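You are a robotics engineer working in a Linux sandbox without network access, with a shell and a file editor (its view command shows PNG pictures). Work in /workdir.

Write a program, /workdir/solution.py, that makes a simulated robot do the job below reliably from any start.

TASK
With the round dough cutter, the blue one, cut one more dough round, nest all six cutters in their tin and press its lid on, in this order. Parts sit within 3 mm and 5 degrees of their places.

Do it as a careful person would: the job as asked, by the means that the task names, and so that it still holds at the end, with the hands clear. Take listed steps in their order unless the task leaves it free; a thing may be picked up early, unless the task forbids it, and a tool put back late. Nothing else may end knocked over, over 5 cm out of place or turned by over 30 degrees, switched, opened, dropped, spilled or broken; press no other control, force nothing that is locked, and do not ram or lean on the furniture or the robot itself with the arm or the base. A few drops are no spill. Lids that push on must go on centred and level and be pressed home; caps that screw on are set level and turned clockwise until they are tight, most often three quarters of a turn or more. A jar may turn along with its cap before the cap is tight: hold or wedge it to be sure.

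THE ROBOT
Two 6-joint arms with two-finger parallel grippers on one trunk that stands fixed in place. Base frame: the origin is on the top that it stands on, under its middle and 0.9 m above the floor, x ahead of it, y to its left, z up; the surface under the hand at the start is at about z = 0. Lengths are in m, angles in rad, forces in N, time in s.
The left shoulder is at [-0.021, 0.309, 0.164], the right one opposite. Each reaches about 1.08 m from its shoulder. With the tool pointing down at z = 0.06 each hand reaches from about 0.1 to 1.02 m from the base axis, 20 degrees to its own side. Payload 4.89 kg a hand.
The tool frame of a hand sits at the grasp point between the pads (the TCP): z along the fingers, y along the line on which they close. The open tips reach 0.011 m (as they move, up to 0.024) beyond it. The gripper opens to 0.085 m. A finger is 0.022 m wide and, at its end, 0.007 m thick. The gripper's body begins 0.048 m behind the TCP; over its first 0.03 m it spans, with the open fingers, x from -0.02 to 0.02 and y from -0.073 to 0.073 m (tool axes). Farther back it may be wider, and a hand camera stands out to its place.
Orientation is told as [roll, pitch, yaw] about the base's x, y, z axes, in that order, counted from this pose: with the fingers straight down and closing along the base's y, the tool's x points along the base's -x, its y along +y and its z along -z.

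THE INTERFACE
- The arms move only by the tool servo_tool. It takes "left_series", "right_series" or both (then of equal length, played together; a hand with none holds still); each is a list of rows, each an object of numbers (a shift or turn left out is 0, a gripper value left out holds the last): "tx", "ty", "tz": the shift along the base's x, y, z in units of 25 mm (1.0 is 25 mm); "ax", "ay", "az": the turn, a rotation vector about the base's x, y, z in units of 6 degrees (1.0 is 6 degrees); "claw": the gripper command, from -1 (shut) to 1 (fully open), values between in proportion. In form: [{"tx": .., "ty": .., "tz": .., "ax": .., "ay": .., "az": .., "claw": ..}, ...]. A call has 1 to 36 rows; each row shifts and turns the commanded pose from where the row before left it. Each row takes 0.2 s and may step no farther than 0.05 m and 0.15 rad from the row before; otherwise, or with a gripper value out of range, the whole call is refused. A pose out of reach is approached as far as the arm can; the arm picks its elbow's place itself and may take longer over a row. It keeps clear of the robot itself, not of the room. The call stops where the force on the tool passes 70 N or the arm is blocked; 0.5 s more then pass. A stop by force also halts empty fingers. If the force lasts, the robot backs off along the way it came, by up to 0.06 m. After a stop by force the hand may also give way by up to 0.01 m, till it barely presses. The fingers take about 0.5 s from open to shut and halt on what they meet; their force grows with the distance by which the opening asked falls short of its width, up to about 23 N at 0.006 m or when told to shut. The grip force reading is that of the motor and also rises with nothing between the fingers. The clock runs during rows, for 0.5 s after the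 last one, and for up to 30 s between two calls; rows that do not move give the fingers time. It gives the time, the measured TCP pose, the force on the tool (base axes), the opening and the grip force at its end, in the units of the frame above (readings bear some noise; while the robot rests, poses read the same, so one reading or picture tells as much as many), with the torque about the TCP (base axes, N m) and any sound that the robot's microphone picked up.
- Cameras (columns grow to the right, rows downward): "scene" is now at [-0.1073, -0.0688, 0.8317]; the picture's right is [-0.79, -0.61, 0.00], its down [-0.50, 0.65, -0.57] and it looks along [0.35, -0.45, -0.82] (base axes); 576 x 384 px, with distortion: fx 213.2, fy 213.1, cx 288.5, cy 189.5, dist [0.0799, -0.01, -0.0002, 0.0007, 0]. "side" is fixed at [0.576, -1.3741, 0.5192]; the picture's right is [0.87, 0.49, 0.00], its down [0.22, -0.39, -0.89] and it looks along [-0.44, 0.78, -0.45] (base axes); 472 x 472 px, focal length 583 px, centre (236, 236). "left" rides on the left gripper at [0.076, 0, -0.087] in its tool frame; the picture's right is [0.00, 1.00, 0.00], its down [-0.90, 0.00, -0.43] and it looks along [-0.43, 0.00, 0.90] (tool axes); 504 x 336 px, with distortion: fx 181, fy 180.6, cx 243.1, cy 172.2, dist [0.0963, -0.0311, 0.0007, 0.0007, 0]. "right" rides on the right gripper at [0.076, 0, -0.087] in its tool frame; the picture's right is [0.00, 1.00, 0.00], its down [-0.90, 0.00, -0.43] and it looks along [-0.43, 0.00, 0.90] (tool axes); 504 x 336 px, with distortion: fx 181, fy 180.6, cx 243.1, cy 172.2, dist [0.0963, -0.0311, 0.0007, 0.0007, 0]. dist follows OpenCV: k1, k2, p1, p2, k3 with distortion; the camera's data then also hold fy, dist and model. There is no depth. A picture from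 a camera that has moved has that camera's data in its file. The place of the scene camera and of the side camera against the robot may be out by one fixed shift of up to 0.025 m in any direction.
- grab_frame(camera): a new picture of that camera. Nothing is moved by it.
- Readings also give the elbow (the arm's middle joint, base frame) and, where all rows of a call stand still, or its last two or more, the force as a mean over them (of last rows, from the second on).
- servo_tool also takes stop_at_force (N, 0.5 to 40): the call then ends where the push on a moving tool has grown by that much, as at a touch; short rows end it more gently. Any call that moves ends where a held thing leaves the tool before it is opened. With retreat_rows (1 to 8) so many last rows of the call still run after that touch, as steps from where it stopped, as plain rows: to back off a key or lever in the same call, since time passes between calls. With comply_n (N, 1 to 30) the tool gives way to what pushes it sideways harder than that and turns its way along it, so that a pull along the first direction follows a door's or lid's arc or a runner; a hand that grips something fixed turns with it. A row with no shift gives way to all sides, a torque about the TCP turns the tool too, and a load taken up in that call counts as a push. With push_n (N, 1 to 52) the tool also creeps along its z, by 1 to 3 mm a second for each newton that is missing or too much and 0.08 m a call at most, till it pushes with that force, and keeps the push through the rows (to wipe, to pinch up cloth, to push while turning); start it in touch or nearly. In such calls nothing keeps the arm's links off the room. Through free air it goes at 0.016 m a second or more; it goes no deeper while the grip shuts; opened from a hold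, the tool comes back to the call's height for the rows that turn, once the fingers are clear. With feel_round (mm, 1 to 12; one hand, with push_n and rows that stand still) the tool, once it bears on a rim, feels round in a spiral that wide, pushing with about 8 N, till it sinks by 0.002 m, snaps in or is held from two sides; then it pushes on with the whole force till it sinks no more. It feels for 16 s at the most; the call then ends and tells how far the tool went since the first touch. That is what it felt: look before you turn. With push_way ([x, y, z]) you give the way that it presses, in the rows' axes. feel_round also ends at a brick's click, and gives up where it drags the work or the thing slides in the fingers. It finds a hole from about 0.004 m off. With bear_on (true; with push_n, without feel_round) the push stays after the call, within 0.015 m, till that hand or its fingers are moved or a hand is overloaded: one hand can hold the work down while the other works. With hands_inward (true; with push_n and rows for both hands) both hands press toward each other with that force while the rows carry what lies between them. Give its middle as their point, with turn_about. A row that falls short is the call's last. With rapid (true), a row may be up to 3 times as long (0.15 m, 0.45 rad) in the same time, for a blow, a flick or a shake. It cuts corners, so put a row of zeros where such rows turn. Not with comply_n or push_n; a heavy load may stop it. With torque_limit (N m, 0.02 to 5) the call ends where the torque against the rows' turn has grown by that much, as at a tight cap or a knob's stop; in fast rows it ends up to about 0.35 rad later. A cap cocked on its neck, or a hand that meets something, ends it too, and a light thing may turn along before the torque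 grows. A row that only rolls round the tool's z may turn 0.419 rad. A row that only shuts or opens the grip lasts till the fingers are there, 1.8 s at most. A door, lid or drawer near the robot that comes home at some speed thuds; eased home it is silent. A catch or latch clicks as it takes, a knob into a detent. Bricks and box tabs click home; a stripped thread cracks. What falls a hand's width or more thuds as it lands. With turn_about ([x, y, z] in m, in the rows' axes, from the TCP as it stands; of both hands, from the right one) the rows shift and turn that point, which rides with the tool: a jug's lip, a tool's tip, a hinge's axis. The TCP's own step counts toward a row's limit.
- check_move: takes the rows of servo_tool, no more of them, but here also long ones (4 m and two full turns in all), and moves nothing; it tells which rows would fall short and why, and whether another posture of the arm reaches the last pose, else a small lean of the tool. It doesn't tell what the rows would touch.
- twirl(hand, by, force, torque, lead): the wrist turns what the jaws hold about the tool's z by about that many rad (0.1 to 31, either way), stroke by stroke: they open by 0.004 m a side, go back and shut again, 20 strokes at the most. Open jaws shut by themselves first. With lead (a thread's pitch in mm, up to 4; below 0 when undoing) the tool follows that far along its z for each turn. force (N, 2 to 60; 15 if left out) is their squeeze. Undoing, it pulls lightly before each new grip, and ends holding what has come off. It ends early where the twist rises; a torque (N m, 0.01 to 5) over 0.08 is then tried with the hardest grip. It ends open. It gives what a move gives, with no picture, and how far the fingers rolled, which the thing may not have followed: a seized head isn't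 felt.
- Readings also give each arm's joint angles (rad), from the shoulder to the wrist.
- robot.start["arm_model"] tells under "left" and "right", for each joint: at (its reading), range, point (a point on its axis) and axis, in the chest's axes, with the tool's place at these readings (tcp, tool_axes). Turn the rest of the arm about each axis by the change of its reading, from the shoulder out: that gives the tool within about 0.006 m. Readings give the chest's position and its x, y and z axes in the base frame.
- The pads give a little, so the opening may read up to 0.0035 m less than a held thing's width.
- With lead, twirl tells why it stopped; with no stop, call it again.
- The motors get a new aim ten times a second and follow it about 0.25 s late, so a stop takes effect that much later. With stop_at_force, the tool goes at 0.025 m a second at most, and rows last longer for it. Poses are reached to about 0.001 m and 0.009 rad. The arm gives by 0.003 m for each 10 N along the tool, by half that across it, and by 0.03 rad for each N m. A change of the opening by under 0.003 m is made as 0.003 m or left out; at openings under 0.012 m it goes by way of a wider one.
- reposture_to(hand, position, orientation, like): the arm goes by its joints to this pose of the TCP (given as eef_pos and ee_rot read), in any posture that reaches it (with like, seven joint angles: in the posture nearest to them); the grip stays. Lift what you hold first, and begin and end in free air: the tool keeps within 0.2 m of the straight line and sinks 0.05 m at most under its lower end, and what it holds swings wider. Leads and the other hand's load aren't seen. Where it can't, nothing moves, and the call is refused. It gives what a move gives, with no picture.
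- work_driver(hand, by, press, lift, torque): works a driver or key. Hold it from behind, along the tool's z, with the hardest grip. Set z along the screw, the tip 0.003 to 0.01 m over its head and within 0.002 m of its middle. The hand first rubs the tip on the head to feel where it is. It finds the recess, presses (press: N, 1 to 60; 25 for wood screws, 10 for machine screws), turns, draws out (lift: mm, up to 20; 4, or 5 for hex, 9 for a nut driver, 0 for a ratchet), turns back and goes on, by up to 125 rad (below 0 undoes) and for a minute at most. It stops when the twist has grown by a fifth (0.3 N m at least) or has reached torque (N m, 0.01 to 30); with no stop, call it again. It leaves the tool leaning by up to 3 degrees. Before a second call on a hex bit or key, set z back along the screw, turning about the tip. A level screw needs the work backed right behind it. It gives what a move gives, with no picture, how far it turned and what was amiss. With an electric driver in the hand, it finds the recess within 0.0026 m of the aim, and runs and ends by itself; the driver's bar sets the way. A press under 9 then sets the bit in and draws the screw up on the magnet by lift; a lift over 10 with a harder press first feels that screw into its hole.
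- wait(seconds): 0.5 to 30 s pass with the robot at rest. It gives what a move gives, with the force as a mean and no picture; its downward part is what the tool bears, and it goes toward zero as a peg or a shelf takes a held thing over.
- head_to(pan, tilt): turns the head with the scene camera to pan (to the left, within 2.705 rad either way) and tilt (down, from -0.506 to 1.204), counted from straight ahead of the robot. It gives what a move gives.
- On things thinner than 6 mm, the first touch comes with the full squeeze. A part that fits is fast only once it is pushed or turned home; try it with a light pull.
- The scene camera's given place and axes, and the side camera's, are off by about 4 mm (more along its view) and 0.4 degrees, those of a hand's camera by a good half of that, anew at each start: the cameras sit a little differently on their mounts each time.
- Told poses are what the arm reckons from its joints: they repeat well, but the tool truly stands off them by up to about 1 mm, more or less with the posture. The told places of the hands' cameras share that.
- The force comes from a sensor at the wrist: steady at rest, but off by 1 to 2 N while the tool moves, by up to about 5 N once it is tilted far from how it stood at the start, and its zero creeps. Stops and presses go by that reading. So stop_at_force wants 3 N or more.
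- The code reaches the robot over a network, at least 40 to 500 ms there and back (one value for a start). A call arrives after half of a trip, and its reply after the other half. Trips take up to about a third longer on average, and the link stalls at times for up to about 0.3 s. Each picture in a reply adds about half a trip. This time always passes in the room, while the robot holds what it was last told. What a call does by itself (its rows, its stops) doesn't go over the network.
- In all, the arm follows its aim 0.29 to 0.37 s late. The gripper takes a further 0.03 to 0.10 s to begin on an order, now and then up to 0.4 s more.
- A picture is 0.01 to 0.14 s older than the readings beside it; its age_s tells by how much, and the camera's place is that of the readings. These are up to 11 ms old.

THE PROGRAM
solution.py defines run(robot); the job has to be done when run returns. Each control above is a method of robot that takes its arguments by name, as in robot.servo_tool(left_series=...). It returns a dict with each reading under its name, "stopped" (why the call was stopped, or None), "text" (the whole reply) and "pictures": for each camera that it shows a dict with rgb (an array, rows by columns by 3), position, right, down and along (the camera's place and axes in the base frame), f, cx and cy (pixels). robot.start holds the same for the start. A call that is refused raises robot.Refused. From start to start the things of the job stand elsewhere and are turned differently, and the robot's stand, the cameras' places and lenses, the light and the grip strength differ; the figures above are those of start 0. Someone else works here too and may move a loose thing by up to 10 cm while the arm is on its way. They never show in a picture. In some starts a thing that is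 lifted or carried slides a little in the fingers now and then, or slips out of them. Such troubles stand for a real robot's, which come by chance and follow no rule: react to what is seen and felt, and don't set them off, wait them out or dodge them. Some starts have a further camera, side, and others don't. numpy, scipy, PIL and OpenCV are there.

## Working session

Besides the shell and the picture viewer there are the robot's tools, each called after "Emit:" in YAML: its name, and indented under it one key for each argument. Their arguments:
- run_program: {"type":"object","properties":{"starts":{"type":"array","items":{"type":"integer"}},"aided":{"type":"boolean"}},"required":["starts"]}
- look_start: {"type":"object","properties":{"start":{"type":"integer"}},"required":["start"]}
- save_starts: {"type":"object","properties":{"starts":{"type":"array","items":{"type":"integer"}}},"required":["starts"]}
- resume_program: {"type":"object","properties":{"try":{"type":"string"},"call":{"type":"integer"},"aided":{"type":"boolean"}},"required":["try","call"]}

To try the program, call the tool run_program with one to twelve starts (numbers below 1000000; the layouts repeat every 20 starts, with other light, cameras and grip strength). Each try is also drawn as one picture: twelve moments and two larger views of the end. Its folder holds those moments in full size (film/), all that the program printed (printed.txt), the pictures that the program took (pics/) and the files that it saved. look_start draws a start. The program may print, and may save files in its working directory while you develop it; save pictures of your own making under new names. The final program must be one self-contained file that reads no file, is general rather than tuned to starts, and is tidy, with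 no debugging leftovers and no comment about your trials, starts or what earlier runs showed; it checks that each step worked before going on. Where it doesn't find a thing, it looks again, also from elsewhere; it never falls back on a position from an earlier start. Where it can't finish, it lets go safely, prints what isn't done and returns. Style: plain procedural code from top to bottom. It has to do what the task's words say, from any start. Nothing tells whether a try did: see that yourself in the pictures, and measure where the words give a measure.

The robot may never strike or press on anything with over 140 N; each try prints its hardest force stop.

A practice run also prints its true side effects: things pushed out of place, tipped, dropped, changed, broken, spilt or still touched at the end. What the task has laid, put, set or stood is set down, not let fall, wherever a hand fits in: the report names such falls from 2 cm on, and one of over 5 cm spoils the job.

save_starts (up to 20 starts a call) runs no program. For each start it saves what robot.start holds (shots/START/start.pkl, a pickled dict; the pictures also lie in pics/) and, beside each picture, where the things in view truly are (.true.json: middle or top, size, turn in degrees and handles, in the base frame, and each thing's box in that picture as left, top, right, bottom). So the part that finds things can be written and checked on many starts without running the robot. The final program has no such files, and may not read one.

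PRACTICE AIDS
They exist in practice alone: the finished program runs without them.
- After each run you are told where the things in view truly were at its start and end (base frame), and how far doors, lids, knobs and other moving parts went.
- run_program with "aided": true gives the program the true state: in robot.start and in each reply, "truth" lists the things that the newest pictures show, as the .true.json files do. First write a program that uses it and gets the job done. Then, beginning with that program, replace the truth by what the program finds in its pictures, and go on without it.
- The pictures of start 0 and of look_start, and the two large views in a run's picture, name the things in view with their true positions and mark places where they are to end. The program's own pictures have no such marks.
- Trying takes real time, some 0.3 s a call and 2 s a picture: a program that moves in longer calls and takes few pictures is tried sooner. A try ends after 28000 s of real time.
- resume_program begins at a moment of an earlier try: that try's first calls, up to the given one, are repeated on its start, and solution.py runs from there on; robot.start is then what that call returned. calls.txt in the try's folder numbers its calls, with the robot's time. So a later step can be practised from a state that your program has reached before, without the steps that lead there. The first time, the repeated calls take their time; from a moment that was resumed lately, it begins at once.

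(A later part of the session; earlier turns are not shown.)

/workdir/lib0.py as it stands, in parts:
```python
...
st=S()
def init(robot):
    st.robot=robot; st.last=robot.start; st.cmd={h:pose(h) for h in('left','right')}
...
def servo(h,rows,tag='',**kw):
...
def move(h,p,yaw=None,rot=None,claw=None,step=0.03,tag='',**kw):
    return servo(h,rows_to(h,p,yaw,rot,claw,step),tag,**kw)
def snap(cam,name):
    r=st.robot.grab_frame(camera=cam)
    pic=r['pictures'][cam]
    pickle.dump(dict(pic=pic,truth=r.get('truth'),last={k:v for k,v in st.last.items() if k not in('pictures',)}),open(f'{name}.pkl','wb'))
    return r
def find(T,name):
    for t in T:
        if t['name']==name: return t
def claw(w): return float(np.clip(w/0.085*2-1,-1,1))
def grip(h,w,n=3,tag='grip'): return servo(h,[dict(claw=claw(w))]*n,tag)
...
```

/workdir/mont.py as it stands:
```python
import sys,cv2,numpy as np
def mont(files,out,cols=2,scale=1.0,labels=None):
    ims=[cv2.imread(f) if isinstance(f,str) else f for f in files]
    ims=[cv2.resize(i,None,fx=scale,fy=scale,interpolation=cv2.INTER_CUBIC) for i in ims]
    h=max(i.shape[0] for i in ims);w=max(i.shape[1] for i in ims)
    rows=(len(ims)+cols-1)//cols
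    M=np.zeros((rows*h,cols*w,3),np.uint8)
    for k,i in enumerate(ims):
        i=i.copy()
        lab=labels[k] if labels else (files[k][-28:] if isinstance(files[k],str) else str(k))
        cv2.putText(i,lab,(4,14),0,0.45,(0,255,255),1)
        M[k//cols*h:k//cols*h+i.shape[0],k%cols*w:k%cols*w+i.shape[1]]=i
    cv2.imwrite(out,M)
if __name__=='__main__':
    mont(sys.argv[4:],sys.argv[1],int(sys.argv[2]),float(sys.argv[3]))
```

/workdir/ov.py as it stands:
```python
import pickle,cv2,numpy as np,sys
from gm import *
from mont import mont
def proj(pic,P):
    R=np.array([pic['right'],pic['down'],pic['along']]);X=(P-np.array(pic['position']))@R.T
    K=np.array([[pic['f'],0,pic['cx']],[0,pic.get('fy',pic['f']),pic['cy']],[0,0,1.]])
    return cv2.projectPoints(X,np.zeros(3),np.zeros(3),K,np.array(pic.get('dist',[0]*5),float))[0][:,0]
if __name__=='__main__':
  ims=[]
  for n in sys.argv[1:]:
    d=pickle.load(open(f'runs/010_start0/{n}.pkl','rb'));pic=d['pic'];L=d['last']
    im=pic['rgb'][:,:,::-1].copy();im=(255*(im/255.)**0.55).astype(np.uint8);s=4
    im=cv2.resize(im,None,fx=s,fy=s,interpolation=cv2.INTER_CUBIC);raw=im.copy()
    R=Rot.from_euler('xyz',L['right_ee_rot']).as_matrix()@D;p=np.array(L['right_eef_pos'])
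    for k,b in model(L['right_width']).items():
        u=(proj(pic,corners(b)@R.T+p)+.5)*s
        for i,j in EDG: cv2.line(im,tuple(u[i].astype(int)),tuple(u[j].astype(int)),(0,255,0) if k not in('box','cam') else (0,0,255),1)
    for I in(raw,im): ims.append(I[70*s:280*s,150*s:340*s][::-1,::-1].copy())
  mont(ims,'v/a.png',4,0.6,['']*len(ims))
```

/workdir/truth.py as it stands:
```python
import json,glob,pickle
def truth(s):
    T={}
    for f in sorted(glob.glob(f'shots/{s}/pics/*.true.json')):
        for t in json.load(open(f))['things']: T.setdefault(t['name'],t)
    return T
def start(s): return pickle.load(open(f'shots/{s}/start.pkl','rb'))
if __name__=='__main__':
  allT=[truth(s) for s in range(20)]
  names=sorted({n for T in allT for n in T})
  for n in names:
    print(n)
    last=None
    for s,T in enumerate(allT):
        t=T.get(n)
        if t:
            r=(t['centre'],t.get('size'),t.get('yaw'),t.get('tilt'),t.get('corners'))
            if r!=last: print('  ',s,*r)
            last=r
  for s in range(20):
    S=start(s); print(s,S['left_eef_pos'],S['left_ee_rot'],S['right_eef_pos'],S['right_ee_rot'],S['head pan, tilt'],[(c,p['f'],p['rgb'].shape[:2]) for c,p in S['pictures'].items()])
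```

Emit:
run_program:
  starts: [0]
  aided: true

```text
start 0: the program ran to its end; ended at 31 s after 33 calls; force stops 0; side effects: cutter is still touched; picture: runs/011_start0/film.png
truly, at the start (base frame, m): round dough cutter middle [0.302, -0.232, 0.025], turned -83.0 degrees; dough sheet middle [0.389, -0.266, 0.004]; cutter tin middle [0.181, -0.687, 0.022], turned -93.0 degrees; giant dough cutter middle [0.03, -0.761, 0.017], turned 172.0 degrees; wide dough cutter middle [0.162, -0.815, 0.017], turned -90.0 degrees; large dough cutter middle [0.213, -0.921, 0.017], turned 175.0 degrees; small dough cutter middle [0.324, -0.638, 0.017], turned -102.0 degrees; tiny dough cutter middle [0.306, -0.715, 0.017], turned -78.0 degrees; cutter tin lid middle [0.059, -0.973, 0.019], turned 19.0 degrees; serving plate middle [0.45, -0.83, 0.01], turned -90.0 degrees; mug middle [0.51, -0.985, 0.048], turned -150.0 degrees; silicone baking mat middle [0.45, -0.25, 0.0], its own corners [[0.199, 0.1, 0.0], [0.198, -0.6, 0.0], [0.701, -0.6, 0.0], [0.702, 0.1, 0.0]], 99% lying open; rolling pin middle [0.43, 0.19, 0.028], turned 2.0 degrees; kitchen scale middle [0.32, -1.07, 0.009], turned -90.0 degrees; measuring jug middle [0.64, -0.815, 0.073], turned -120.0 degrees; kettle lid middle [0.715, -1.017, 0.215], turned to -0.0 degrees (shut 0.0, open 82.0)
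truly, at the end (base frame, m): round dough cutter middle [0.386, -0.106, 0.047], turned -83.0 degrees; dough sheet middle [0.389, -0.266, 0.005]; cutter tin middle [0.181, -0.687, 0.022], turned -93.0 degrees; giant dough cutter middle [0.03, -0.761, 0.017], turned 172.0 degrees; wide dough cutter middle [0.162, -0.815, 0.017], turned -90.0 degrees; large dough cutter middle [0.213, -0.921, 0.017], turned 175.0 degrees; small dough cutter middle [0.324, -0.638, 0.017], turned -102.0 degrees; tiny dough cutter middle [0.306, -0.715, 0.017], turned -78.0 degrees; cutter tin lid middle [0.059, -0.973, 0.019], turned 19.0 degrees; dough round middle [0.284, -0.364, 0.005]; dough round middle [0.274, -0.304, 0.006]; silicone baking mat middle [0.45, -0.25, 0.0], its own corners [[0.199, 0.1, 0.0], [0.198, -0.6, 0.0], [0.701, -0.6, 0.0], [0.702, 0.1, 0.0]], 99% lying open; dough scrap middle [0.252, -0.345, 0.004]; artificial mandarin plant middle [0.568, -0.518, 0.119], turned -40.0 degrees; rolling pin middle [0.43, 0.19, 0.028], turned 2.0 degrees; oil dish middle [0.79, 0.04, 0.023], turned -90.0 degrees
truly, parts that move: kettle lid turns from 0 (shut) to 82 (open) degrees: -0 at the start, -0 to -0 on the way, -0 at the end
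g 22.5 
 t 10.1 cmd [0.385, -0.226, 0.055] p [0.3858, -0.2257, 0.0553] r [0.0, -0.871, -1.571] F [-0.7, 0.9, 1.4] w 0.06 g 21.8 
 t 11.0 cmd [0.385, -0.226, 0.047] p [0.3855, -0.2259, 0.0475] r [0.0, -0.871, -1.571] F [-0.7, 0.9, 1.8] w 0.06 g 22.5 
      round dough cutter [0.386, -0.226, 0.034] 0 [0.017, 0.051]
      dough sheet [0.389, -0.266, 0.005] None 0.008
 t 14.6 cmd [0.34, -0.5, 0.28] p [0.3401, -0.5002, 0.2801] r [-0.002, -0.001, -0.002] F [1.0, -0.6, 0.9] w 0.0851 g 0.1 
 t 17.1 cmd [0.385, -0.336, 0.1] p [0.3848, -0.336, 0.0997] r [0.0, 0.0, 0.0] F [-0.5, -0.1, 0.7] w 0.0851 g 0.0 
 t 18.3 cmd [0.385, -0.326, 0.066] p [0.3855, -0.3258, 0.0658] r [0.002, 0.0, 0.0] F [0.3, -0.7, 0.7] w 0.0851 g 0.0 
 t 20.8 cmd [0.385, -0.28, 0.066] p [0.3851, -0.2798, 0.0658] r [0.002, 0.0, 0.0] F [0.6, -1.0, 0.4] w 0.0851 g 0.0 
 t 23.4 cmd [0.385, -0.28, 0.0215] p [0.3851, -0.2799, 0.0213] r [0.002, 0.0, 0.0] F [-0.2, -0.6, 0.5] w 0.0851 g 0.2 
      round dough cutter [0.386, -0.226, 0.034] 0 [0.017, 0.052]
      dough sheet [0.389, -0.266, 0.005] None 0.008
press t 24.5 cmd [0.385, -0.226, 0.03] p [0.3858, -0.2255, 0.031] r [0.002, -0.873, -1.572] F [0.5, 1.4, 5.2] w 0.06 g 22.3 
      round dough cutter [0.386, -0.226, 0.018] 0 [0.001, 0.035]
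      dough sheet [0.389, -0.266, 0.005] None 0.009
lift t 25.9 cmd [0.385, -0.226, 0.052] p [0.3859, -0.2257, 0.0527] r [0.0, -0.871, -1.57] F [-0.8, 0.7, 1.3] w 0.06 g 22.2 
      round dough cutter [0.386, -0.226, 0.039] 2 [0.021, 0.057]
      dough sheet [0.389, -0.266, 0.005] None 0.009
 t 27.6 cmd [0.385, -0.28, 0.071] p [0.3849, -0.2799, 0.0715] r [0.002, -0.001, 0.0] F [0.2, -0.8, 0.7] w 0.0851 g 0.0 
 t 28.9 cmd [0.385, -0.346, 0.08] p [0.3851, -0.3456, 0.0799] r [0.004, -0.002, 0.0] F [0.2, -0.8, 0.6] w 0.0851 g 0.0 
 t 30.6 cmd [0.385, -0.106, 0.06] p [0.3852, -0.1058, 0.0601] r [0.0, -0.871, -1.57] F [-0.9, 0.8, 1.6] w 0.06 g 22.3 
      round dough cutter [0.386, -0.106, 0.047] 2 [0.029, 0.065]
      dough sheet [0.389, -0.266, 0.005] None 0.009
      giant dough cutter [0.03, -0.761, 0.017] 0 [0.0, 0.034]
      wide dough cutter [0.162, -0.815, 0.017] 0 [0.0, 0.034]
      large dough cutter [0.213, -0.921, 0.017] 0 [0.0, 0.034]
      small dough cutter [0.324, -0.638, 0.017] 0 [0.0, 0.034]
      tiny dough cutter [0.306, -0.715, 0.017] 0 [0.0, 0.034]
      dough round [0.284, -0.364, 0.005] None 0.009
      dough round [0.274, -0.304, 0.006] None 0.015
      dough scrap [0.252, -0.345, 0.004] None 0.007
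```

```bash
cd /workdir; head -12 runs/011_start0/printed.txt | cut -c1-200; cat > pk.py <<'E'
import pickle,sys,numpy as np
from mont import mont
def show(run,ns,out='v/a.png',cols=3,scale=1.2,gamma=1.0):
    ims=[]
    for n in ns:
        d=pickle.load(open(f'runs/{run}/{n}.pkl','rb'));im=d['pic']['rgb'][:,:,::-1]
        ims.append((255*(im/255.)**gamma).astype(np.uint8).copy())
    mont(ims,out,cols,scale,ns)
if __name__=='__main__': show(sys.argv[1],sys.argv[4:],cols=int(sys.argv[2]),scale=float(sys.argv[3]))
E
python3 pk.py 011_start0 3 1.2 l0 l1 l2 r0 r1 r2 l3 r3 l4 r4 l5
```

```text
 t 3.7 cmd [0.302, -0.202, 0.12] p [0.3023, -0.2017, 0.1205] r [0.002, -0.871, -1.574] F [-0.9, 1.3, 1.7] w 0.0851 g 0.0 
 t 4.9 cmd [0.302, -0.232, 0.09] p [0.3019, -0.2318, 0.0907] r [0.0, -0.871, -1.571] F [-0.3, 1.7, 1.7] w 0.0851 g 0.0 
 t 6.1 cmd [0.302, -0.232, 0.041] p [0.3024, -0.2318, 0.0415] r [0.0, -0.871, -1.571] F [-1.0, 1.3, 1.3] w 0.0851 g 0.0 
grip t 7.8 cmd [0.302, -0.232, 0.041] p [0.3024, -0.2317, 0.0413] r [0.0, -0.871, -1.571] F [-0.8, 1.0, 1.5] w 0.06 g 23.0 
 t 8.8 cmd [0.302, -0.232, 0.055] p [0.3022, -0.2314, 0.0555] r [0.0, -0.871, -1.571] F [-0.6, 1.4, 1.3] w 0.06 g 22.5 
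 t 10.1 cmd [0.385, -0.226, 0.055] p [0.3858, -0.2257, 0.0553] r [0.0, -0.871, -1.571] F [-0.7, 0.9, 1.4] w 0.06 g 21.8 
 t 11.0 cmd [0.385, -0.226, 0.047] p [0.3855, -0.2259, 0.0475] r [0.0, -0.871, -1.571] F [-0.7, 0.9, 1.8] w 0.06 g 22.5 
      round dough cutter [0.386, -0.226, 0.034] 0 [0.017, 0.051]
      dough sheet [0.389, -0.266, 0.005] None 0.008
 t 14.6 cmd [0.34, -0.5, 0.28] p [0.3401, -0.5002, 0.2801] r [-0.002, -0.001, -0.002] F [1.0, -0.6, 0.9] w 0.0851 g 0.1 
 t 17.1 cmd [0.385, -0.336, 0.1] p [0.3848, -0.336, 0.0997] r [0.0, 0.0, 0.0] F [-0.5, -0.1, 0.7] w 0.0851 g 0.0 
 t 18.3 cmd [0.385, -0.326, 0.066] p [0.3855, -0.3258, 0.0658] r [0.002, 0.0, 0.0] F [0.3, -0.7, 0.7] w 0.0851 g 0.0 
```

View /workdir/v/a.png

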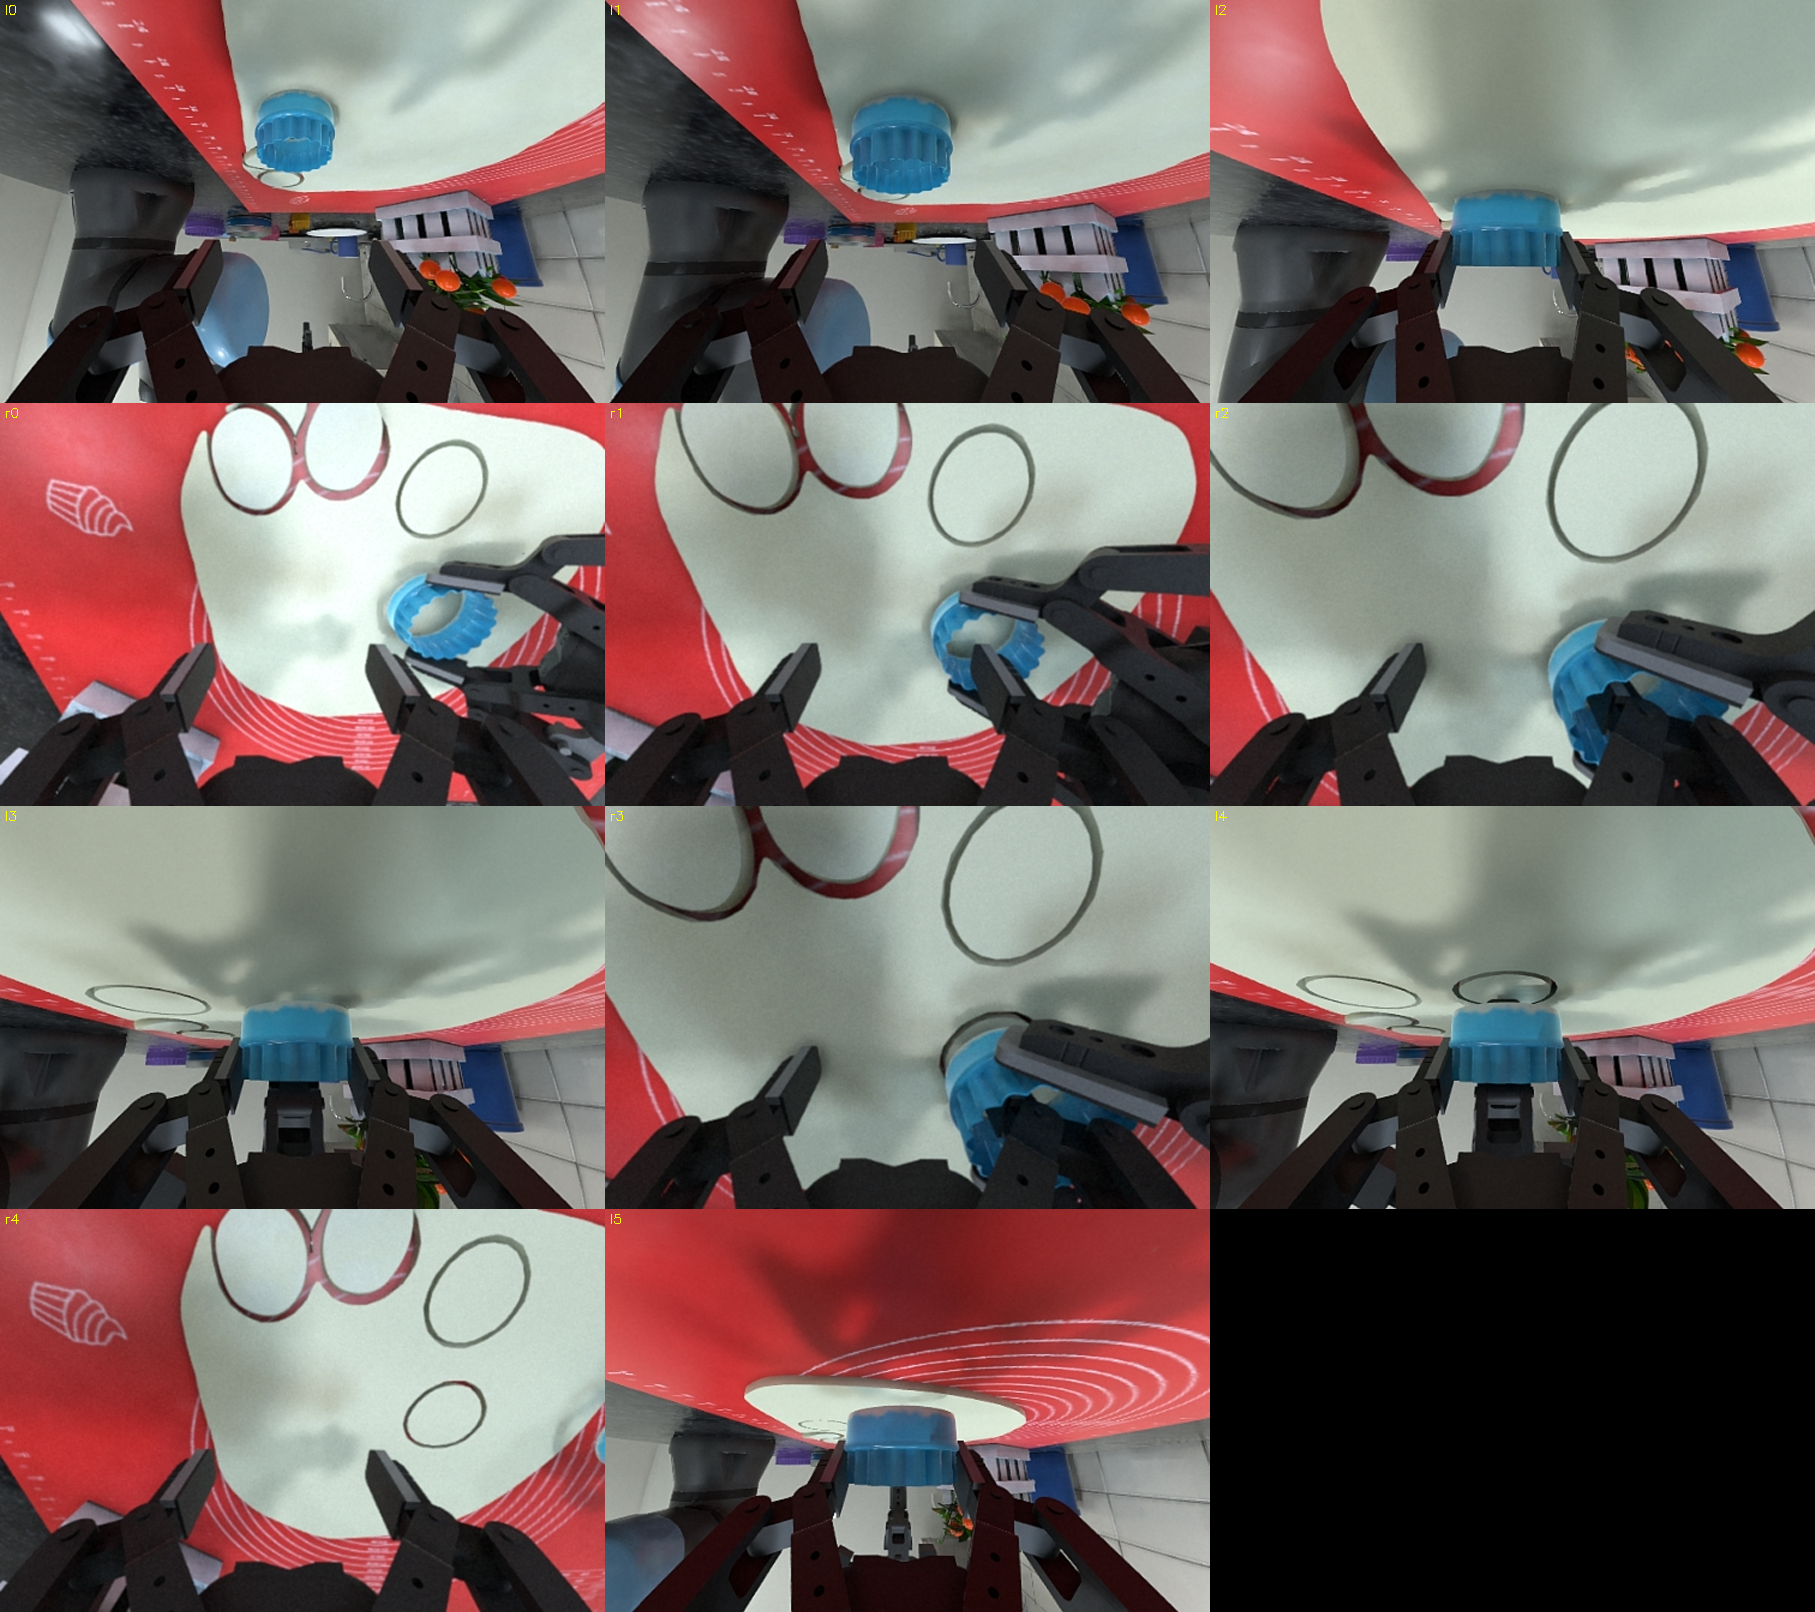

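```bash
cd /workdir; python3 - <<'E'
import cv2,numpy as np
from truth import *
from ov import proj
from mont import mont
ims=[];L=[]
for s in (0,2,4,15,18):
    S=start(s);T=truth(s);c=np.array(T['dough sheet']['centre'])
    for cam in('scene','left'):
        p=S['pictures'][cam];u=proj(p,np.array([c+[-0.06,0,0]]))[0].astype(int)
        im=cv2.copyMakeBorder(p['rgb'][:,:,::-1].copy(),200,200,200,200,0);u+=200
        w=55 if cam=='scene' else 100
        im=im[u[1]-w:u[1]+w,u[0]-w:u[0]+w]
        ims.append(cv2.resize(im,(440,440),interpolation=cv2.INTER_CUBIC));L.append(f'{s} {cam}')
mont(ims,'v/a.png',4,1,L)
E
```

```text
(no output)
```

View /workdir/v/a.png

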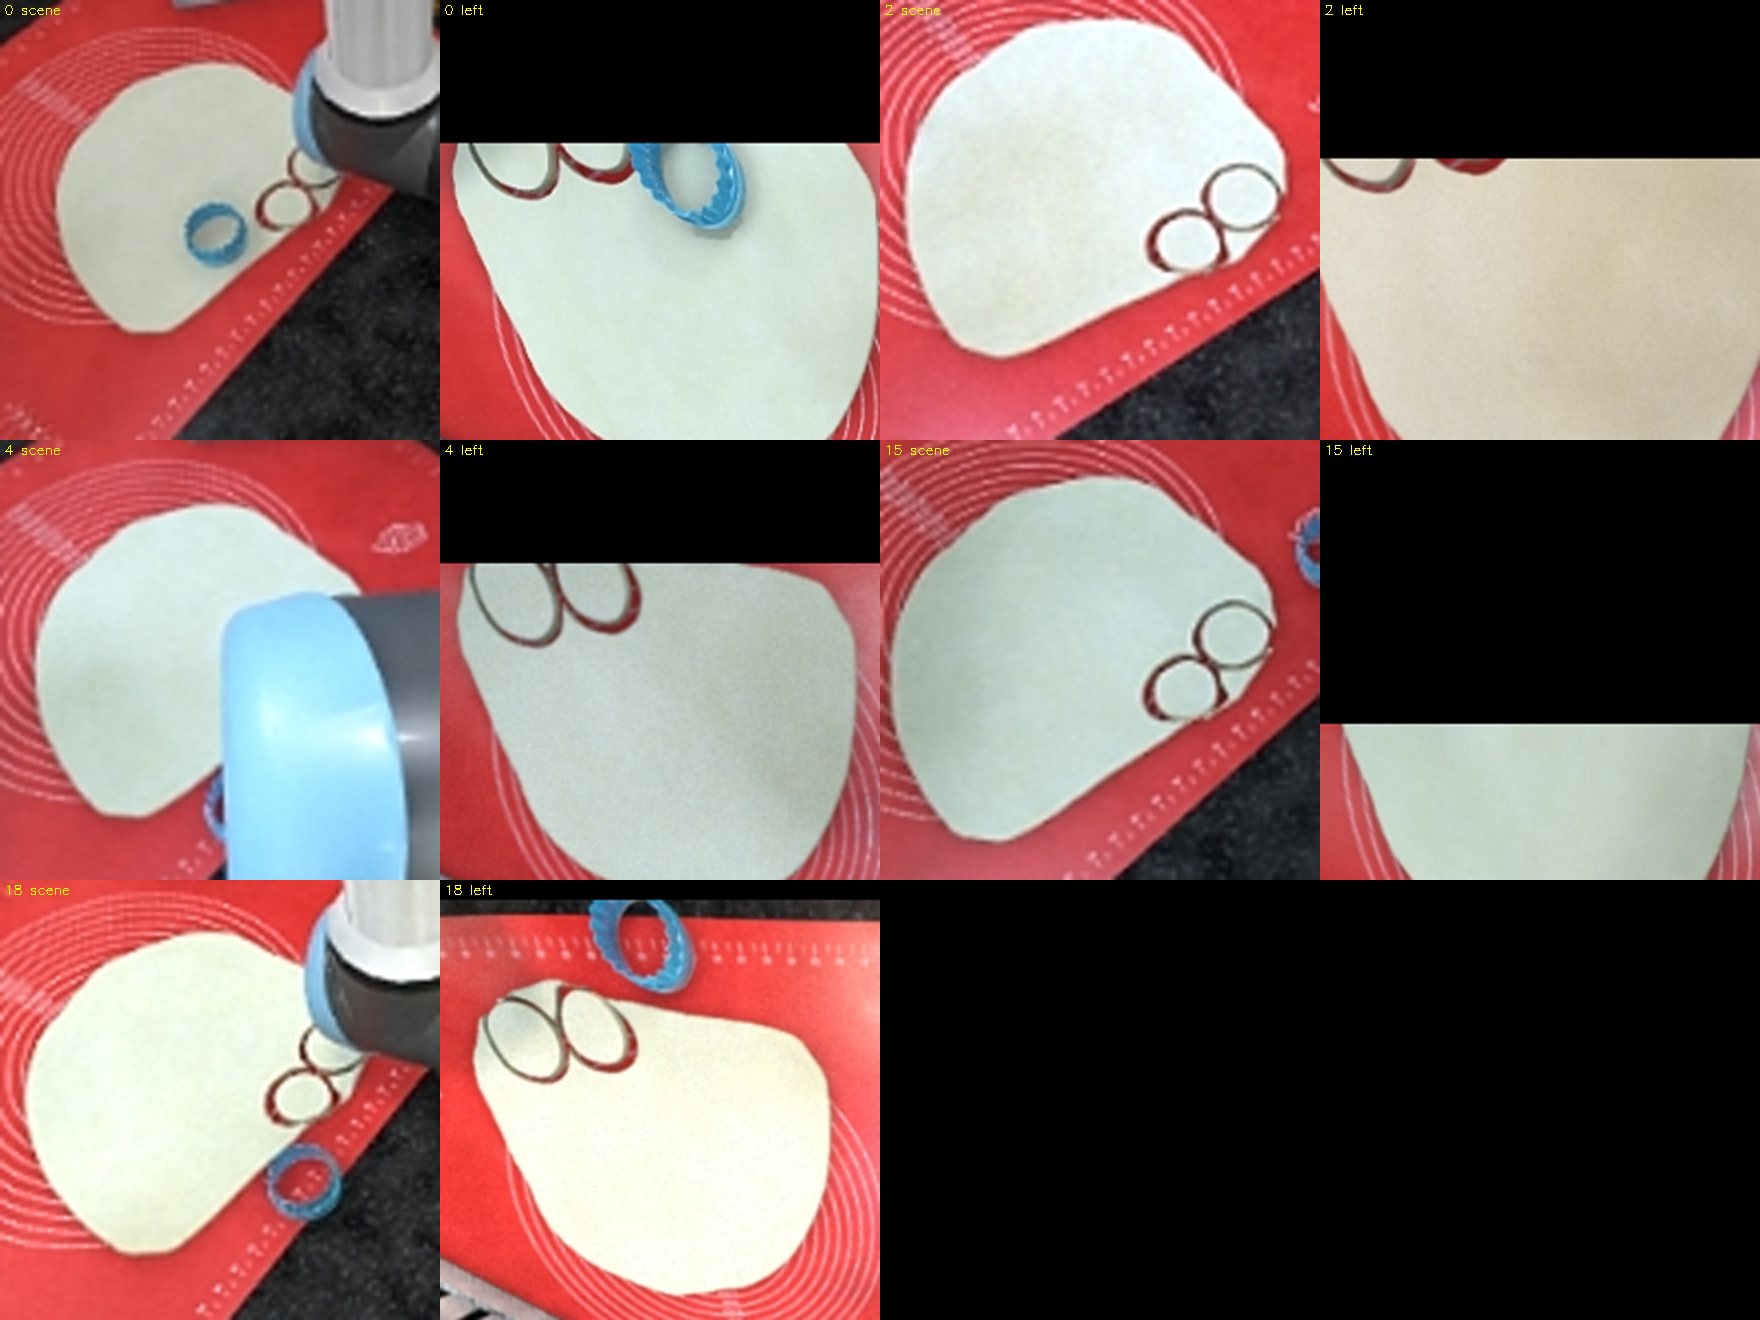

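```bash
cd /workdir; cat lib0.py > solution.py; cat >> solution.py <<'E'
d=math.radians
B=np.array([0.06,-0.42])
def R_(yaw,lean): return Rot.from_euler('z',yaw)*Rot.from_euler('y',lean)
def ok(h,p,R):
    p0,r0=st.cmd[h]; t=(np.array(p)-p0)/0.025; w=(R*r0.inv()).as_rotvec()/d(6)
    r=st.robot.check_move(**{h+'_series':[dict(tx=t[0],ty=t[1],tz=t[2],ax=w[0],ay=w[1],az=w[2])]})
    return not any('fall short' in k for k in r), r
def run(robot):
    init(robot)
    az=d(-55);u=np.array([math.cos(az),math.sin(az)])
    for rel in (0,-45,45,-90,90):
        move('right',(*(B+0.3*u),0.12),rot=R_(az+d(rel),0))
        for lean in (0,5,10,15,25):
            out=[]
            for z in (0.03,0.048,0.09,0.13):
                lo,hi=0.12,0.27
                for _ in range(5):
                    m=(lo+hi)/2
                    R=Rot.from_rotvec(d(lean)*np.array([-u[1],u[0],0]))*R_(az+d(rel),0)
                    if ok('right',(*(B+m*u),z),R)[0]: hi=m
                    else: lo=m
                out.append(round(hi,3))
            print('rel',rel,'lean',lean,out)
E
```

```text
(no output)
```

Emit:
run_program:
  starts: [0]
  aided: true

```text
start 0: the program ran to its end; ended at 44 s after 505 calls; force stops 0; side effects: none; picture: runs/012_start0/film.png
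truly, at the start (base frame, m): round dough cutter middle [0.302, -0.232, 0.025], turned -83.0 degrees; dough sheet middle [0.389, -0.266, 0.004]; cutter tin middle [0.181, -0.687, 0.022], turned -93.0 degrees; giant dough cutter middle [0.03, -0.761, 0.017], turned 172.0 degrees; wide dough cutter middle [0.162, -0.815, 0.017], turned -90.0 degrees; large dough cutter middle [0.213, -0.921, 0.017], turned 175.0 degrees; small dough cutter middle [0.324, -0.638, 0.017], turned -102.0 degrees; tiny dough cutter middle [0.306, -0.715, 0.017], turned -78.0 degrees; cutter tin lid middle [0.059, -0.973, 0.019], turned 19.0 degrees; serving plate middle [0.45, -0.83, 0.01], turned -90.0 degrees; mug middle [0.51, -0.985, 0.048], turned -150.0 degrees; silicone baking mat middle [0.45, -0.25, 0.0], its own corners [[0.199, 0.1, 0.0], [0.198, -0.6, 0.0], [0.701, -0.6, 0.0], [0.702, 0.1, 0.0]], 99% lying open; rolling pin middle [0.43, 0.19, 0.028], turned 2.0 degrees; kitchen scale middle [0.32, -1.07, 0.009], turned -90.0 degrees; measuring jug middle [0.64, -0.815, 0.073], turned -120.0 degrees; kettle lid middle [0.715, -1.017, 0.215], turned to -0.0 degrees (shut 0.0, open 82.0)
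truly, at the end (base frame, m): round dough cutter middle [0.302, -0.232, 0.025], turned -83.0 degrees; dough sheet middle [0.389, -0.266, 0.004]; cutter tin middle [0.181, -0.687, 0.022], turned -93.0 degrees; giant dough cutter middle [0.03, -0.761, 0.017], turned 172.0 degrees; wide dough cutter middle [0.162, -0.815, 0.017], turned -90.0 degrees; large dough cutter middle [0.213, -0.921, 0.017], turned 175.0 degrees; small dough cutter middle [0.324, -0.638, 0.017], turned -102.0 degrees; tiny dough cutter middle [0.306, -0.715, 0.017], turned -78.0 degrees; cutter tin lid middle [0.059, -0.973, 0.019], turned 19.0 degrees; serving plate middle [0.45, -0.83, 0.01], turned -90.0 degrees; dough round middle [0.284, -0.364, 0.005]; dough scrap middle [0.252, -0.345, 0.004]; silicone baking mat middle [0.45, -0.25, 0.0], its own corners [[0.199, 0.1, 0.0], [0.198, -0.6, 0.0], [0.701, -0.6, 0.0], [0.702, 0.1, 0.0]], 99% lying open; rolling pin middle [0.43, 0.19, 0.028], turned 2.0 degrees; artificial mandarin plant middle [0.568, -0.518, 0.119], turned -40.0 degrees; dough round middle [0.274, -0.304, 0.006]
truly, parts that move: kettle lid turns from 0 (shut) to 82 (open) degrees: -0 at the start, -0 to -0 on the way, -0 at the end
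 t 2.9 cmd [0.2321, -0.6657, 0.12] p [0.2327, -0.6656, 0.1201] r [0.0, -0.005, -0.96] F [-0.3, -0.9, 1.1] w 0.0851 g 0.0 
rel 0 lean 0 [0.247, 0.228, 0.195, 0.195]
rel 0 lean 5 [0.218, 0.204, 0.181, 0.181]
rel 0 lean 10 [0.195, 0.176, 0.172, 0.172]
rel 0 lean 15 [0.172, 0.162, 0.162, 0.162]
rel 0 lean 25 [0.134, 0.139, 0.143, 0.148]
 t 10.1 cmd [0.2321, -0.6657, 0.12] p [0.2327, -0.6658, 0.1201] r [-0.003, 0.0, -1.747] F [-0.3, -0.3, 0.6] w 0.0851 g 0.1 
rel -45 lean 0 [0.247, 0.228, 0.223, 0.209]
rel -45 lean 5 [0.218, 0.218, 0.209, 0.19]
rel -45 lean 10 [0.204, 0.204, 0.195, 0.172]
rel -45 lean 15 [0.19, 0.19, 0.181, 0.158]
rel -45 lean 25 [0.162, 0.162, 0.153, 0.129]
 t 18.5 cmd [0.2321, -0.6657, 0.12] p [0.2328, -0.6657, 0.1197] r [-0.003, -0.002, -0.173] F [0.2, -0.6, 1.1] w 0.0851 g 0.0 
rel 45 lean 0 [0.247, 0.228, 0.209, 0.214]
rel 45 lean 5 [0.218, 0.2, 0.2, 0.2]
rel 45 lean 10 [0.195, 0.181, 0.19, 0.19]
rel 45 lean 15 [0.172, 0.167, 0.181, 0.181]
rel 45 lean 25 [0.139, 0.143, 0.162, 0.158]
 t 28.2 cmd [0.2321, -0.6657, 0.12] p [0.2326, -0.6655, 0.1199] r [-0.002, -0.002, -2.534] F [-0.4, -0.4, 0.5] w 0.0851 g 0.0 
rel -90 lean 0 [0.247, 0.228, 0.195, 0.195]
rel -90 lean 5 [0.218, 0.2, 0.181, 0.176]
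rel -90 lean 10 [0.195, 0.176, 0.167, 0.162]
rel -90 lean 15 [0.172, 0.158, 0.158, 0.158]
rel -90 lean 25 [0.153, 0.153, 0.139, 0.143]
 t 39.3 cmd [0.2321, -0.6657, 0.12] p [0.2328, -0.6654, 0.1199] r [0.0, -0.007, 0.613] F [0.1, -1.5, 0.8] w 0.0851 g 0.1 
rel 90 lean 0 [0.247, 0.228, 0.19, 0.195]
rel 90 lean 5 [0.218, 0.2, 0.176, 0.176]
rel 90 lean 10 [0.195, 0.176, 0.162, 0.162]
rel 90 lean 15 [0.172, 0.158, 0.153, 0.158]
rel 90 lean 25 [0.153, 0.153, 0.139, 0.143]
```

```bash
cd /workdir; grep rel runs/012_start0/printed.txt
```

```text
rel 0 lean 0 [0.247, 0.228, 0.195, 0.195]
rel 0 lean 5 [0.218, 0.204, 0.181, 0.181]
rel 0 lean 10 [0.195, 0.176, 0.172, 0.172]
rel 0 lean 15 [0.172, 0.162, 0.162, 0.162]
rel 0 lean 25 [0.134, 0.139, 0.143, 0.148]
rel -45 lean 0 [0.247, 0.228, 0.223, 0.209]
rel -45 lean 5 [0.218, 0.218, 0.209, 0.19]
rel -45 lean 10 [0.204, 0.204, 0.195, 0.172]
rel -45 lean 15 [0.19, 0.19, 0.181, 0.158]
rel -45 lean 25 [0.162, 0.162, 0.153, 0.129]
rel 45 lean 0 [0.247, 0.228, 0.209, 0.214]
rel 45 lean 5 [0.218, 0.2, 0.2, 0.2]
rel 45 lean 10 [0.195, 0.181, 0.19, 0.19]
rel 45 lean 15 [0.172, 0.167, 0.181, 0.181]
rel 45 lean 25 [0.139, 0.143, 0.162, 0.158]
rel -90 lean 0 [0.247, 0.228, 0.195, 0.195]
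rel -90 lean 5 [0.218, 0.2, 0.181, 0.176]
rel -90 lean 10 [0.195, 0.176, 0.167, 0.162]
rel -90 lean 15 [0.172, 0.158, 0.158, 0.158]
rel -90 lean 25 [0.153, 0.153, 0.139, 0.143]
rel 90 lean 0 [0.247, 0.228, 0.19, 0.195]
rel 90 lean 5 [0.218, 0.2, 0.176, 0.176]
rel 90 lean 10 [0.195, 0.176, 0.162, 0.162]
rel 90 lean 15 [0.172, 0.158, 0.153, 0.158]
rel 90 lean 25 [0.153, 0.153, 0.139, 0.143]
```

```bash
cd /workdir; cat > lib1.py <<'E'
d=math.radians
B=np.array([0.06,-0.42])
DIA=dict(giant=.111,wide=.095,large=.079,round=.061,small=.047,tiny=.033)
def R_(yaw,lean=0): return Rot.from_euler('z',yaw)*Rot.from_euler('y',lean)
def azim(p): return math.atan2(p[1]-B[1],p[0]-B[0])
def rad(p): return math.hypot(p[0]-B[0],p[1]-B[1])
def reach(w): return 0.0575*math.sqrt(1-((w/2-0.0057)/0.0575)**2)-0.033
def leanfor(*ps): return d(max(0,(0.25-min(rad(p) for p in ps))*250))
def tipmove(tip,R,w,**kw): return move('right',np.array(tip)+R.apply([0,0,reach(w)]),rot=R,**kw)
def arc(p,R,claw=None,step=0.04):
    p0,r0=st.cmd['right'];a0,a1=azim(p0),azim(p);n=max(1,math.ceil(np.linalg.norm(np.array(p)-p0)*1.1/step),math.ceil((R*r0.inv()).magnitude()/0.13))
    rows=[];q0=p0;w=(R*r0.inv()).as_rotvec()/n/d(6)
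    for i in range(1,n+1):
        f=i/n;a=a0+f*(a1-a0);r=rad(p0)+f*(rad(p)-rad(p0));q=np.array([B[0]+r*math.cos(a),B[1]+r*math.sin(a),p0[2]+f*(p[2]-p0[2])])
        t=(q-q0)/0.025;q0=q;rows.append(dict(tx=t[0],ty=t[1],tz=t[2],ax=w[0],ay=w[1],az=w[2]))
        if claw is not None: rows[-1]['claw']=claw
    return servo('right',[{k:float(v) for k,v in r.items()} for r in rows])
def view(c,name,z=0.075,yaw=None):
    R=R_(azim(c) if yaw is None else yaw,d(15));o=R.apply([-0.076,0,0.087])
    arc((c[0]-o[0],c[1]-o[1],z),R,claw=1)
    return snap('right',name)['truth']
def where(T,n): return np.array(find(T,n)['centre'])
E
cat lib0.py lib1.py > solution.py; cat >> solution.py <<'E'
def run(robot):
    init(robot)
    K={t['name']:np.array(t['centre']) for t in robot.start['truth']}
    def upd(T):
        for t in T: K[t['name']]=np.array(t['centre'])
    arc((0.26,-0.8,0.25),R_(d(-60),d(15)));upd(snap('right','s0')['truth'])
    upd(view(K['cutter tin'],'tin'))
    for n,D in DIA.items():
        N=n+' dough cutter'
        if K[N][2]>0.02 or rad(K[N])<0.19: continue
        for k in range(3):
            c=K[N];upd(view(c,f'{n}_v{k}'))
            if np.linalg.norm(K[N]-c)<0.005: break
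        c=K[N];t=K['cutter tin']
        if D>0.09:
            s=D/2-0.002;rel=d(-90);lean=0;wo=0.02;wg=0.003
        else:
            s=0;rel=0;lean=leanfor(c,t);wo=min(0.085,D+0.014);wg=D-0.005
        def at(c,z):
            y=azim(c)+rel
            return np.array([c[0]-s*math.sin(y),c[1]+s*math.cos(y),z]),R_(y,lean)
        p,R=at(c,0.05);tipmove(p,R,wg,claw=claw(wo))
        p,R=at(c,0.025);tipmove(p,R,wg)
        grip('right',0,1)
        p,R=at(c,0.025+0.049);tipmove(p,R,wg)
        snap('right',f'{n}_h0')
        p,R=at(t,0.025+0.049);arc(p+R.apply([0,0,reach(wg)]),R)
        T=snap('right',f'{n}_h1')['truth'];upd(T);print('   held',find(T,N))
        t=K['cutter tin']
        p,R=at(t,(0.0445 if n=='giant' else 0.0365)+0.011*math.sin(lean));tipmove(p,R,wg)
        T=snap('right',f'{n}_h2')['truth'];print('   held',find(T,N))
        grip('right',min(0.085,wg+0.012),2)
        p,R=at(t,0.055);tipmove(p,R,wg)
        T=view(t,f'{n}_p');upd(T)
        print('RESULT',n,(K[N]-K['cutter tin']).round(4),find(T,N)['tilt'],K['cutter tin'])
    N='cutter tin lid'
    for k in range(3):
        c=K[N];upd(view(c,f'lid_v{k}'))
        if np.linalg.norm(K[N]-c)<0.005: break
    c=K[N];t=K['cutter tin'];lean=leanfor(c,t)
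    R=R_(azim(c),lean);tipmove([c[0],c[1],0.055],R,0.024,claw=claw(0.05))
    tipmove([c[0],c[1],0.017],R,0.024);grip('right',0,1)
    tipmove([c[0],c[1],0.017+0.049],R,0.024);snap('right','lid_h0')
    R=R_(azim(t),lean);arc(np.array([t[0],t[1],0.066])+R.apply([0,0,reach(0.024)]),R)
    T=snap('right','lid_h1')['truth'];print(find(T,N))
    for z in np.arange(0.062,0.040,-0.002):
        r=tipmove([t[0],t[1],z],R,0.024)
        if r['right_force'][2]>50: break
    T=snap('right','lid_h2')['truth'];print(find(T,N))
    grip('right',0.05,2)
    tipmove([t[0],t[1],0.1],R,0.024)
    T=view(t,'lid_p',z=0.11);print(find(T,N),find(T,'cutter tin'))
E
```

```text
(no output)
```

Emit:
run_program:
  starts: [4]
  aided: true

```text
start 4: the program ran to its end; ended at 127 s after 119 calls; force stops 0; side effects: none; picture: runs/013_start4/film.png
truly, at the start (base frame, m): round dough cutter middle [0.216, -0.194, 0.018], turned 94.0 degrees; dough sheet middle [0.389, -0.266, 0.004]; cutter tin middle [0.185, -0.669, 0.022], turned -91.0 degrees; giant dough cutter middle [-0.029, -0.695, 0.017], turned 175.0 degrees; wide dough cutter middle [0.162, -0.815, 0.017], turned -90.0 degrees; large dough cutter middle [0.275, -0.875, 0.017], turned -33.0 degrees; small dough cutter middle [0.3, -0.771, 0.017], turned -51.0 degrees; tiny dough cutter middle [0.335, -0.691, 0.017], turned 141.0 degrees; cutter tin lid middle [0.011, -0.942, 0.019], turned 80.0 degrees; artificial mandarin plant middle [0.568, -0.518, 0.119], turned -40.0 degrees; dough round middle [0.284, -0.364, 0.005]; silicone baking mat middle [0.45, -0.25, 0.0], its own corners [[0.199, 0.1, 0.0], [0.198, -0.6, 0.0], [0.701, -0.6, 0.0], [0.702, 0.1, 0.0]], 99% lying open; dough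 scrap middle [0.252, -0.345, 0.004]; dough round middle [0.274, -0.304, 0.006]; rolling pin middle [0.43, 0.19, 0.028], turned 2.0 degrees
truly, at the end (base frame, m): round dough cutter middle [0.185, -0.672, 0.021], turned -29.0 degrees; dough sheet middle [0.389, -0.266, 0.004]; cutter tin middle [0.186, -0.673, 0.022], turned -90.0 degrees; giant dough cutter middle [0.187, -0.676, 0.021], turned -139.0 degrees; wide dough cutter middle [0.186, -0.674, 0.021], turned -76.0 degrees; large dough cutter middle [0.186, -0.672, 0.021], turned -32.0 degrees; small dough cutter middle [0.187, -0.675, 0.021], turned -57.0 degrees; tiny dough cutter middle [0.188, -0.677, 0.021], turned 123.0 degrees; cutter tin lid middle [0.186, -0.673, 0.054], turned 112.0 degrees; serving plate middle [0.45, -0.83, 0.01], turned -90.0 degrees; silicone baking mat middle [0.45, -0.25, 0.0], its own corners [[0.199, 0.1, 0.0], [0.198, -0.6, 0.0], [0.701, -0.6, 0.0], [0.702, 0.1, 0.0]], 99% lying open; dough round middle [0.284, -0.364, 0.005]; kitchen scale middle [0.32, -1.07, 0.009], turned -90.0 degrees; dough scrap middle [0.252, -0.345, 0.004]; rolling pin middle [0.43, 0.19, 0.028], turned 2.0 degrees; mug middle [0.51, -0.985, 0.048], turned -150.0 degrees
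truly, parts that move: kitchen scale tare button slides from 0 (shut) to 2 (open) mm: -0 at the start, -0 to -0 on the way, -0 at the end; pan cupboard door turns from 0 (shut) to 108 (open) degrees: 0 at the start, 0 to 0 on the way, 0 at the end
1, -1.3] w 0.0275 g 25.6 
 t 112.7 cmd [0.186, -0.672, 0.0902] p [0.1866, -0.6718, 0.0895] r [-0.002, 0.002, -1.108] F [0.3, -0.3, -0.2] w 0.0275 g 25.2 
{'name': 'cutter tin lid', 'centre': [0.186, -0.673, 0.069], 'size': [0.131, 0.131, 0.038], 'yaw': 112.0, 'tilt': 0, 'foot_top_z': [0.049, 0.088]}
 t 113.7 cmd [0.186, -0.672, 0.0862] p [0.1864, -0.672, 0.0854] r [0.0, 0.0, -1.108] F [0.6, -0.4, -0.4] w 0.0275 g 26.1 
 t 114.6 cmd [0.186, -0.672, 0.0842] p [0.1863, -0.6723, 0.0841] r [0.0, 0.0, -1.108] F [0.0, -0.4, -0.7] w 0.0275 g 26.2 
 t 115.5 cmd [0.186, -0.672, 0.0822] p [0.1865, -0.6719, 0.0818] r [0.0, 0.0, -1.108] F [0.0, -0.2, -0.4] w 0.0275 g 26.0 
 t 116.4 cmd [0.186, -0.672, 0.0802] p [0.1865, -0.6721, 0.0794] r [0.0, 0.0, -1.108] F [0.5, -0.1, -0.1] w 0.0275 g 25.6 
 t 117.3 cmd [0.186, -0.672, 0.0782] p [0.1865, -0.6722, 0.0775] r [0.0, 0.0, -1.108] F [0.3, 0.1, -0.1] w 0.0275 g 25.9 
 t 118.2 cmd [0.186, -0.672, 0.0762] p [0.1866, -0.672, 0.0757] r [-0.002, 0.0, -1.108] F [0.2, -0.2, 0.4] w 0.0275 g 25.7 
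 t 119.1 cmd [0.186, -0.672, 0.0742] p [0.1866, -0.6723, 0.0755] r [-0.002, 0.0, -1.108] F [0.3, 0.8, 5.8] w 0.0275 g 25.1 
 t 120.0 cmd [0.186, -0.672, 0.0722] p [0.1865, -0.6725, 0.0754] r [-0.002, 0.0, -1.108] F [0.0, 2.9, 11.9] w 0.0275 g 25.5 
 t 120.9 cmd [0.186, -0.672, 0.0702] p [0.1863, -0.6727, 0.0754] r [-0.002, 0.0, -1.108] F [0.1, 4.0, 15.0] w 0.0275 g 26.2 
 t 121.8 cmd [0.186, -0.672, 0.0682] p [0.1863, -0.673, 0.0752] r [-0.002, 0.0, -1.108] F [0.2, 5.4, 20.6] w 0.0275 g 25.8 
 t 122.7 cmd [0.186, -0.672, 0.0662] p [0.1862, -0.6728, 0.0741] r [-0.004, -0.005, -1.108] F [-0.2, 2.2, 22.1] w 0.0275 g 25.9 
{'name': 'cutter tin lid', 'centre': [0.186, -0.673, 0.054], 'size': [0.131, 0.131, 0.038], 'yaw': 112.0, 'tilt': 0, 'foot_top_z': [0.035, 0.073]}
grip t 124.9 cmd [0.186, -0.672, 0.0662] p [0.1863, -0.6726, 0.0744] r [-0.004, -0.005, -1.108] F [0.1, -0.3, 0.2] w 0.0499 g 0.1 
      >> heard: snap
 t 126.0 cmd [0.186, -0.672, 0.1242] p [0.1865, -0.672, 0.1238] r [0.0, 0.0, -1.108] F [0.7, -0.4, -0.3] w 0.0499 g 0.1 
 t 127.4 cmd [0.2088, -0.7175, 0.11] p [0.2091, -0.7175, 0.1097] r [-0.005, 0.263, -1.108] F [1.5, -0.1, -0.3] w 0.0851 g 0.0 
{'name': 'cutter tin lid', 'centre': [0.186, -0.673, 0.054], 'size': [0.131, 0.131, 0.038], 'yaw': 112.0, 'tilt': 0, 'foot_top_z': [0.035, 0.073]} {'name': 'cutter tin', 'centre': [0.186, -0.673, 0.022], 'size': [0.123, 0.123, 0.043], 'yaw': -90.0, 'tilt': 0, 'foot_top_z': [0.0, 0.043]}
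```

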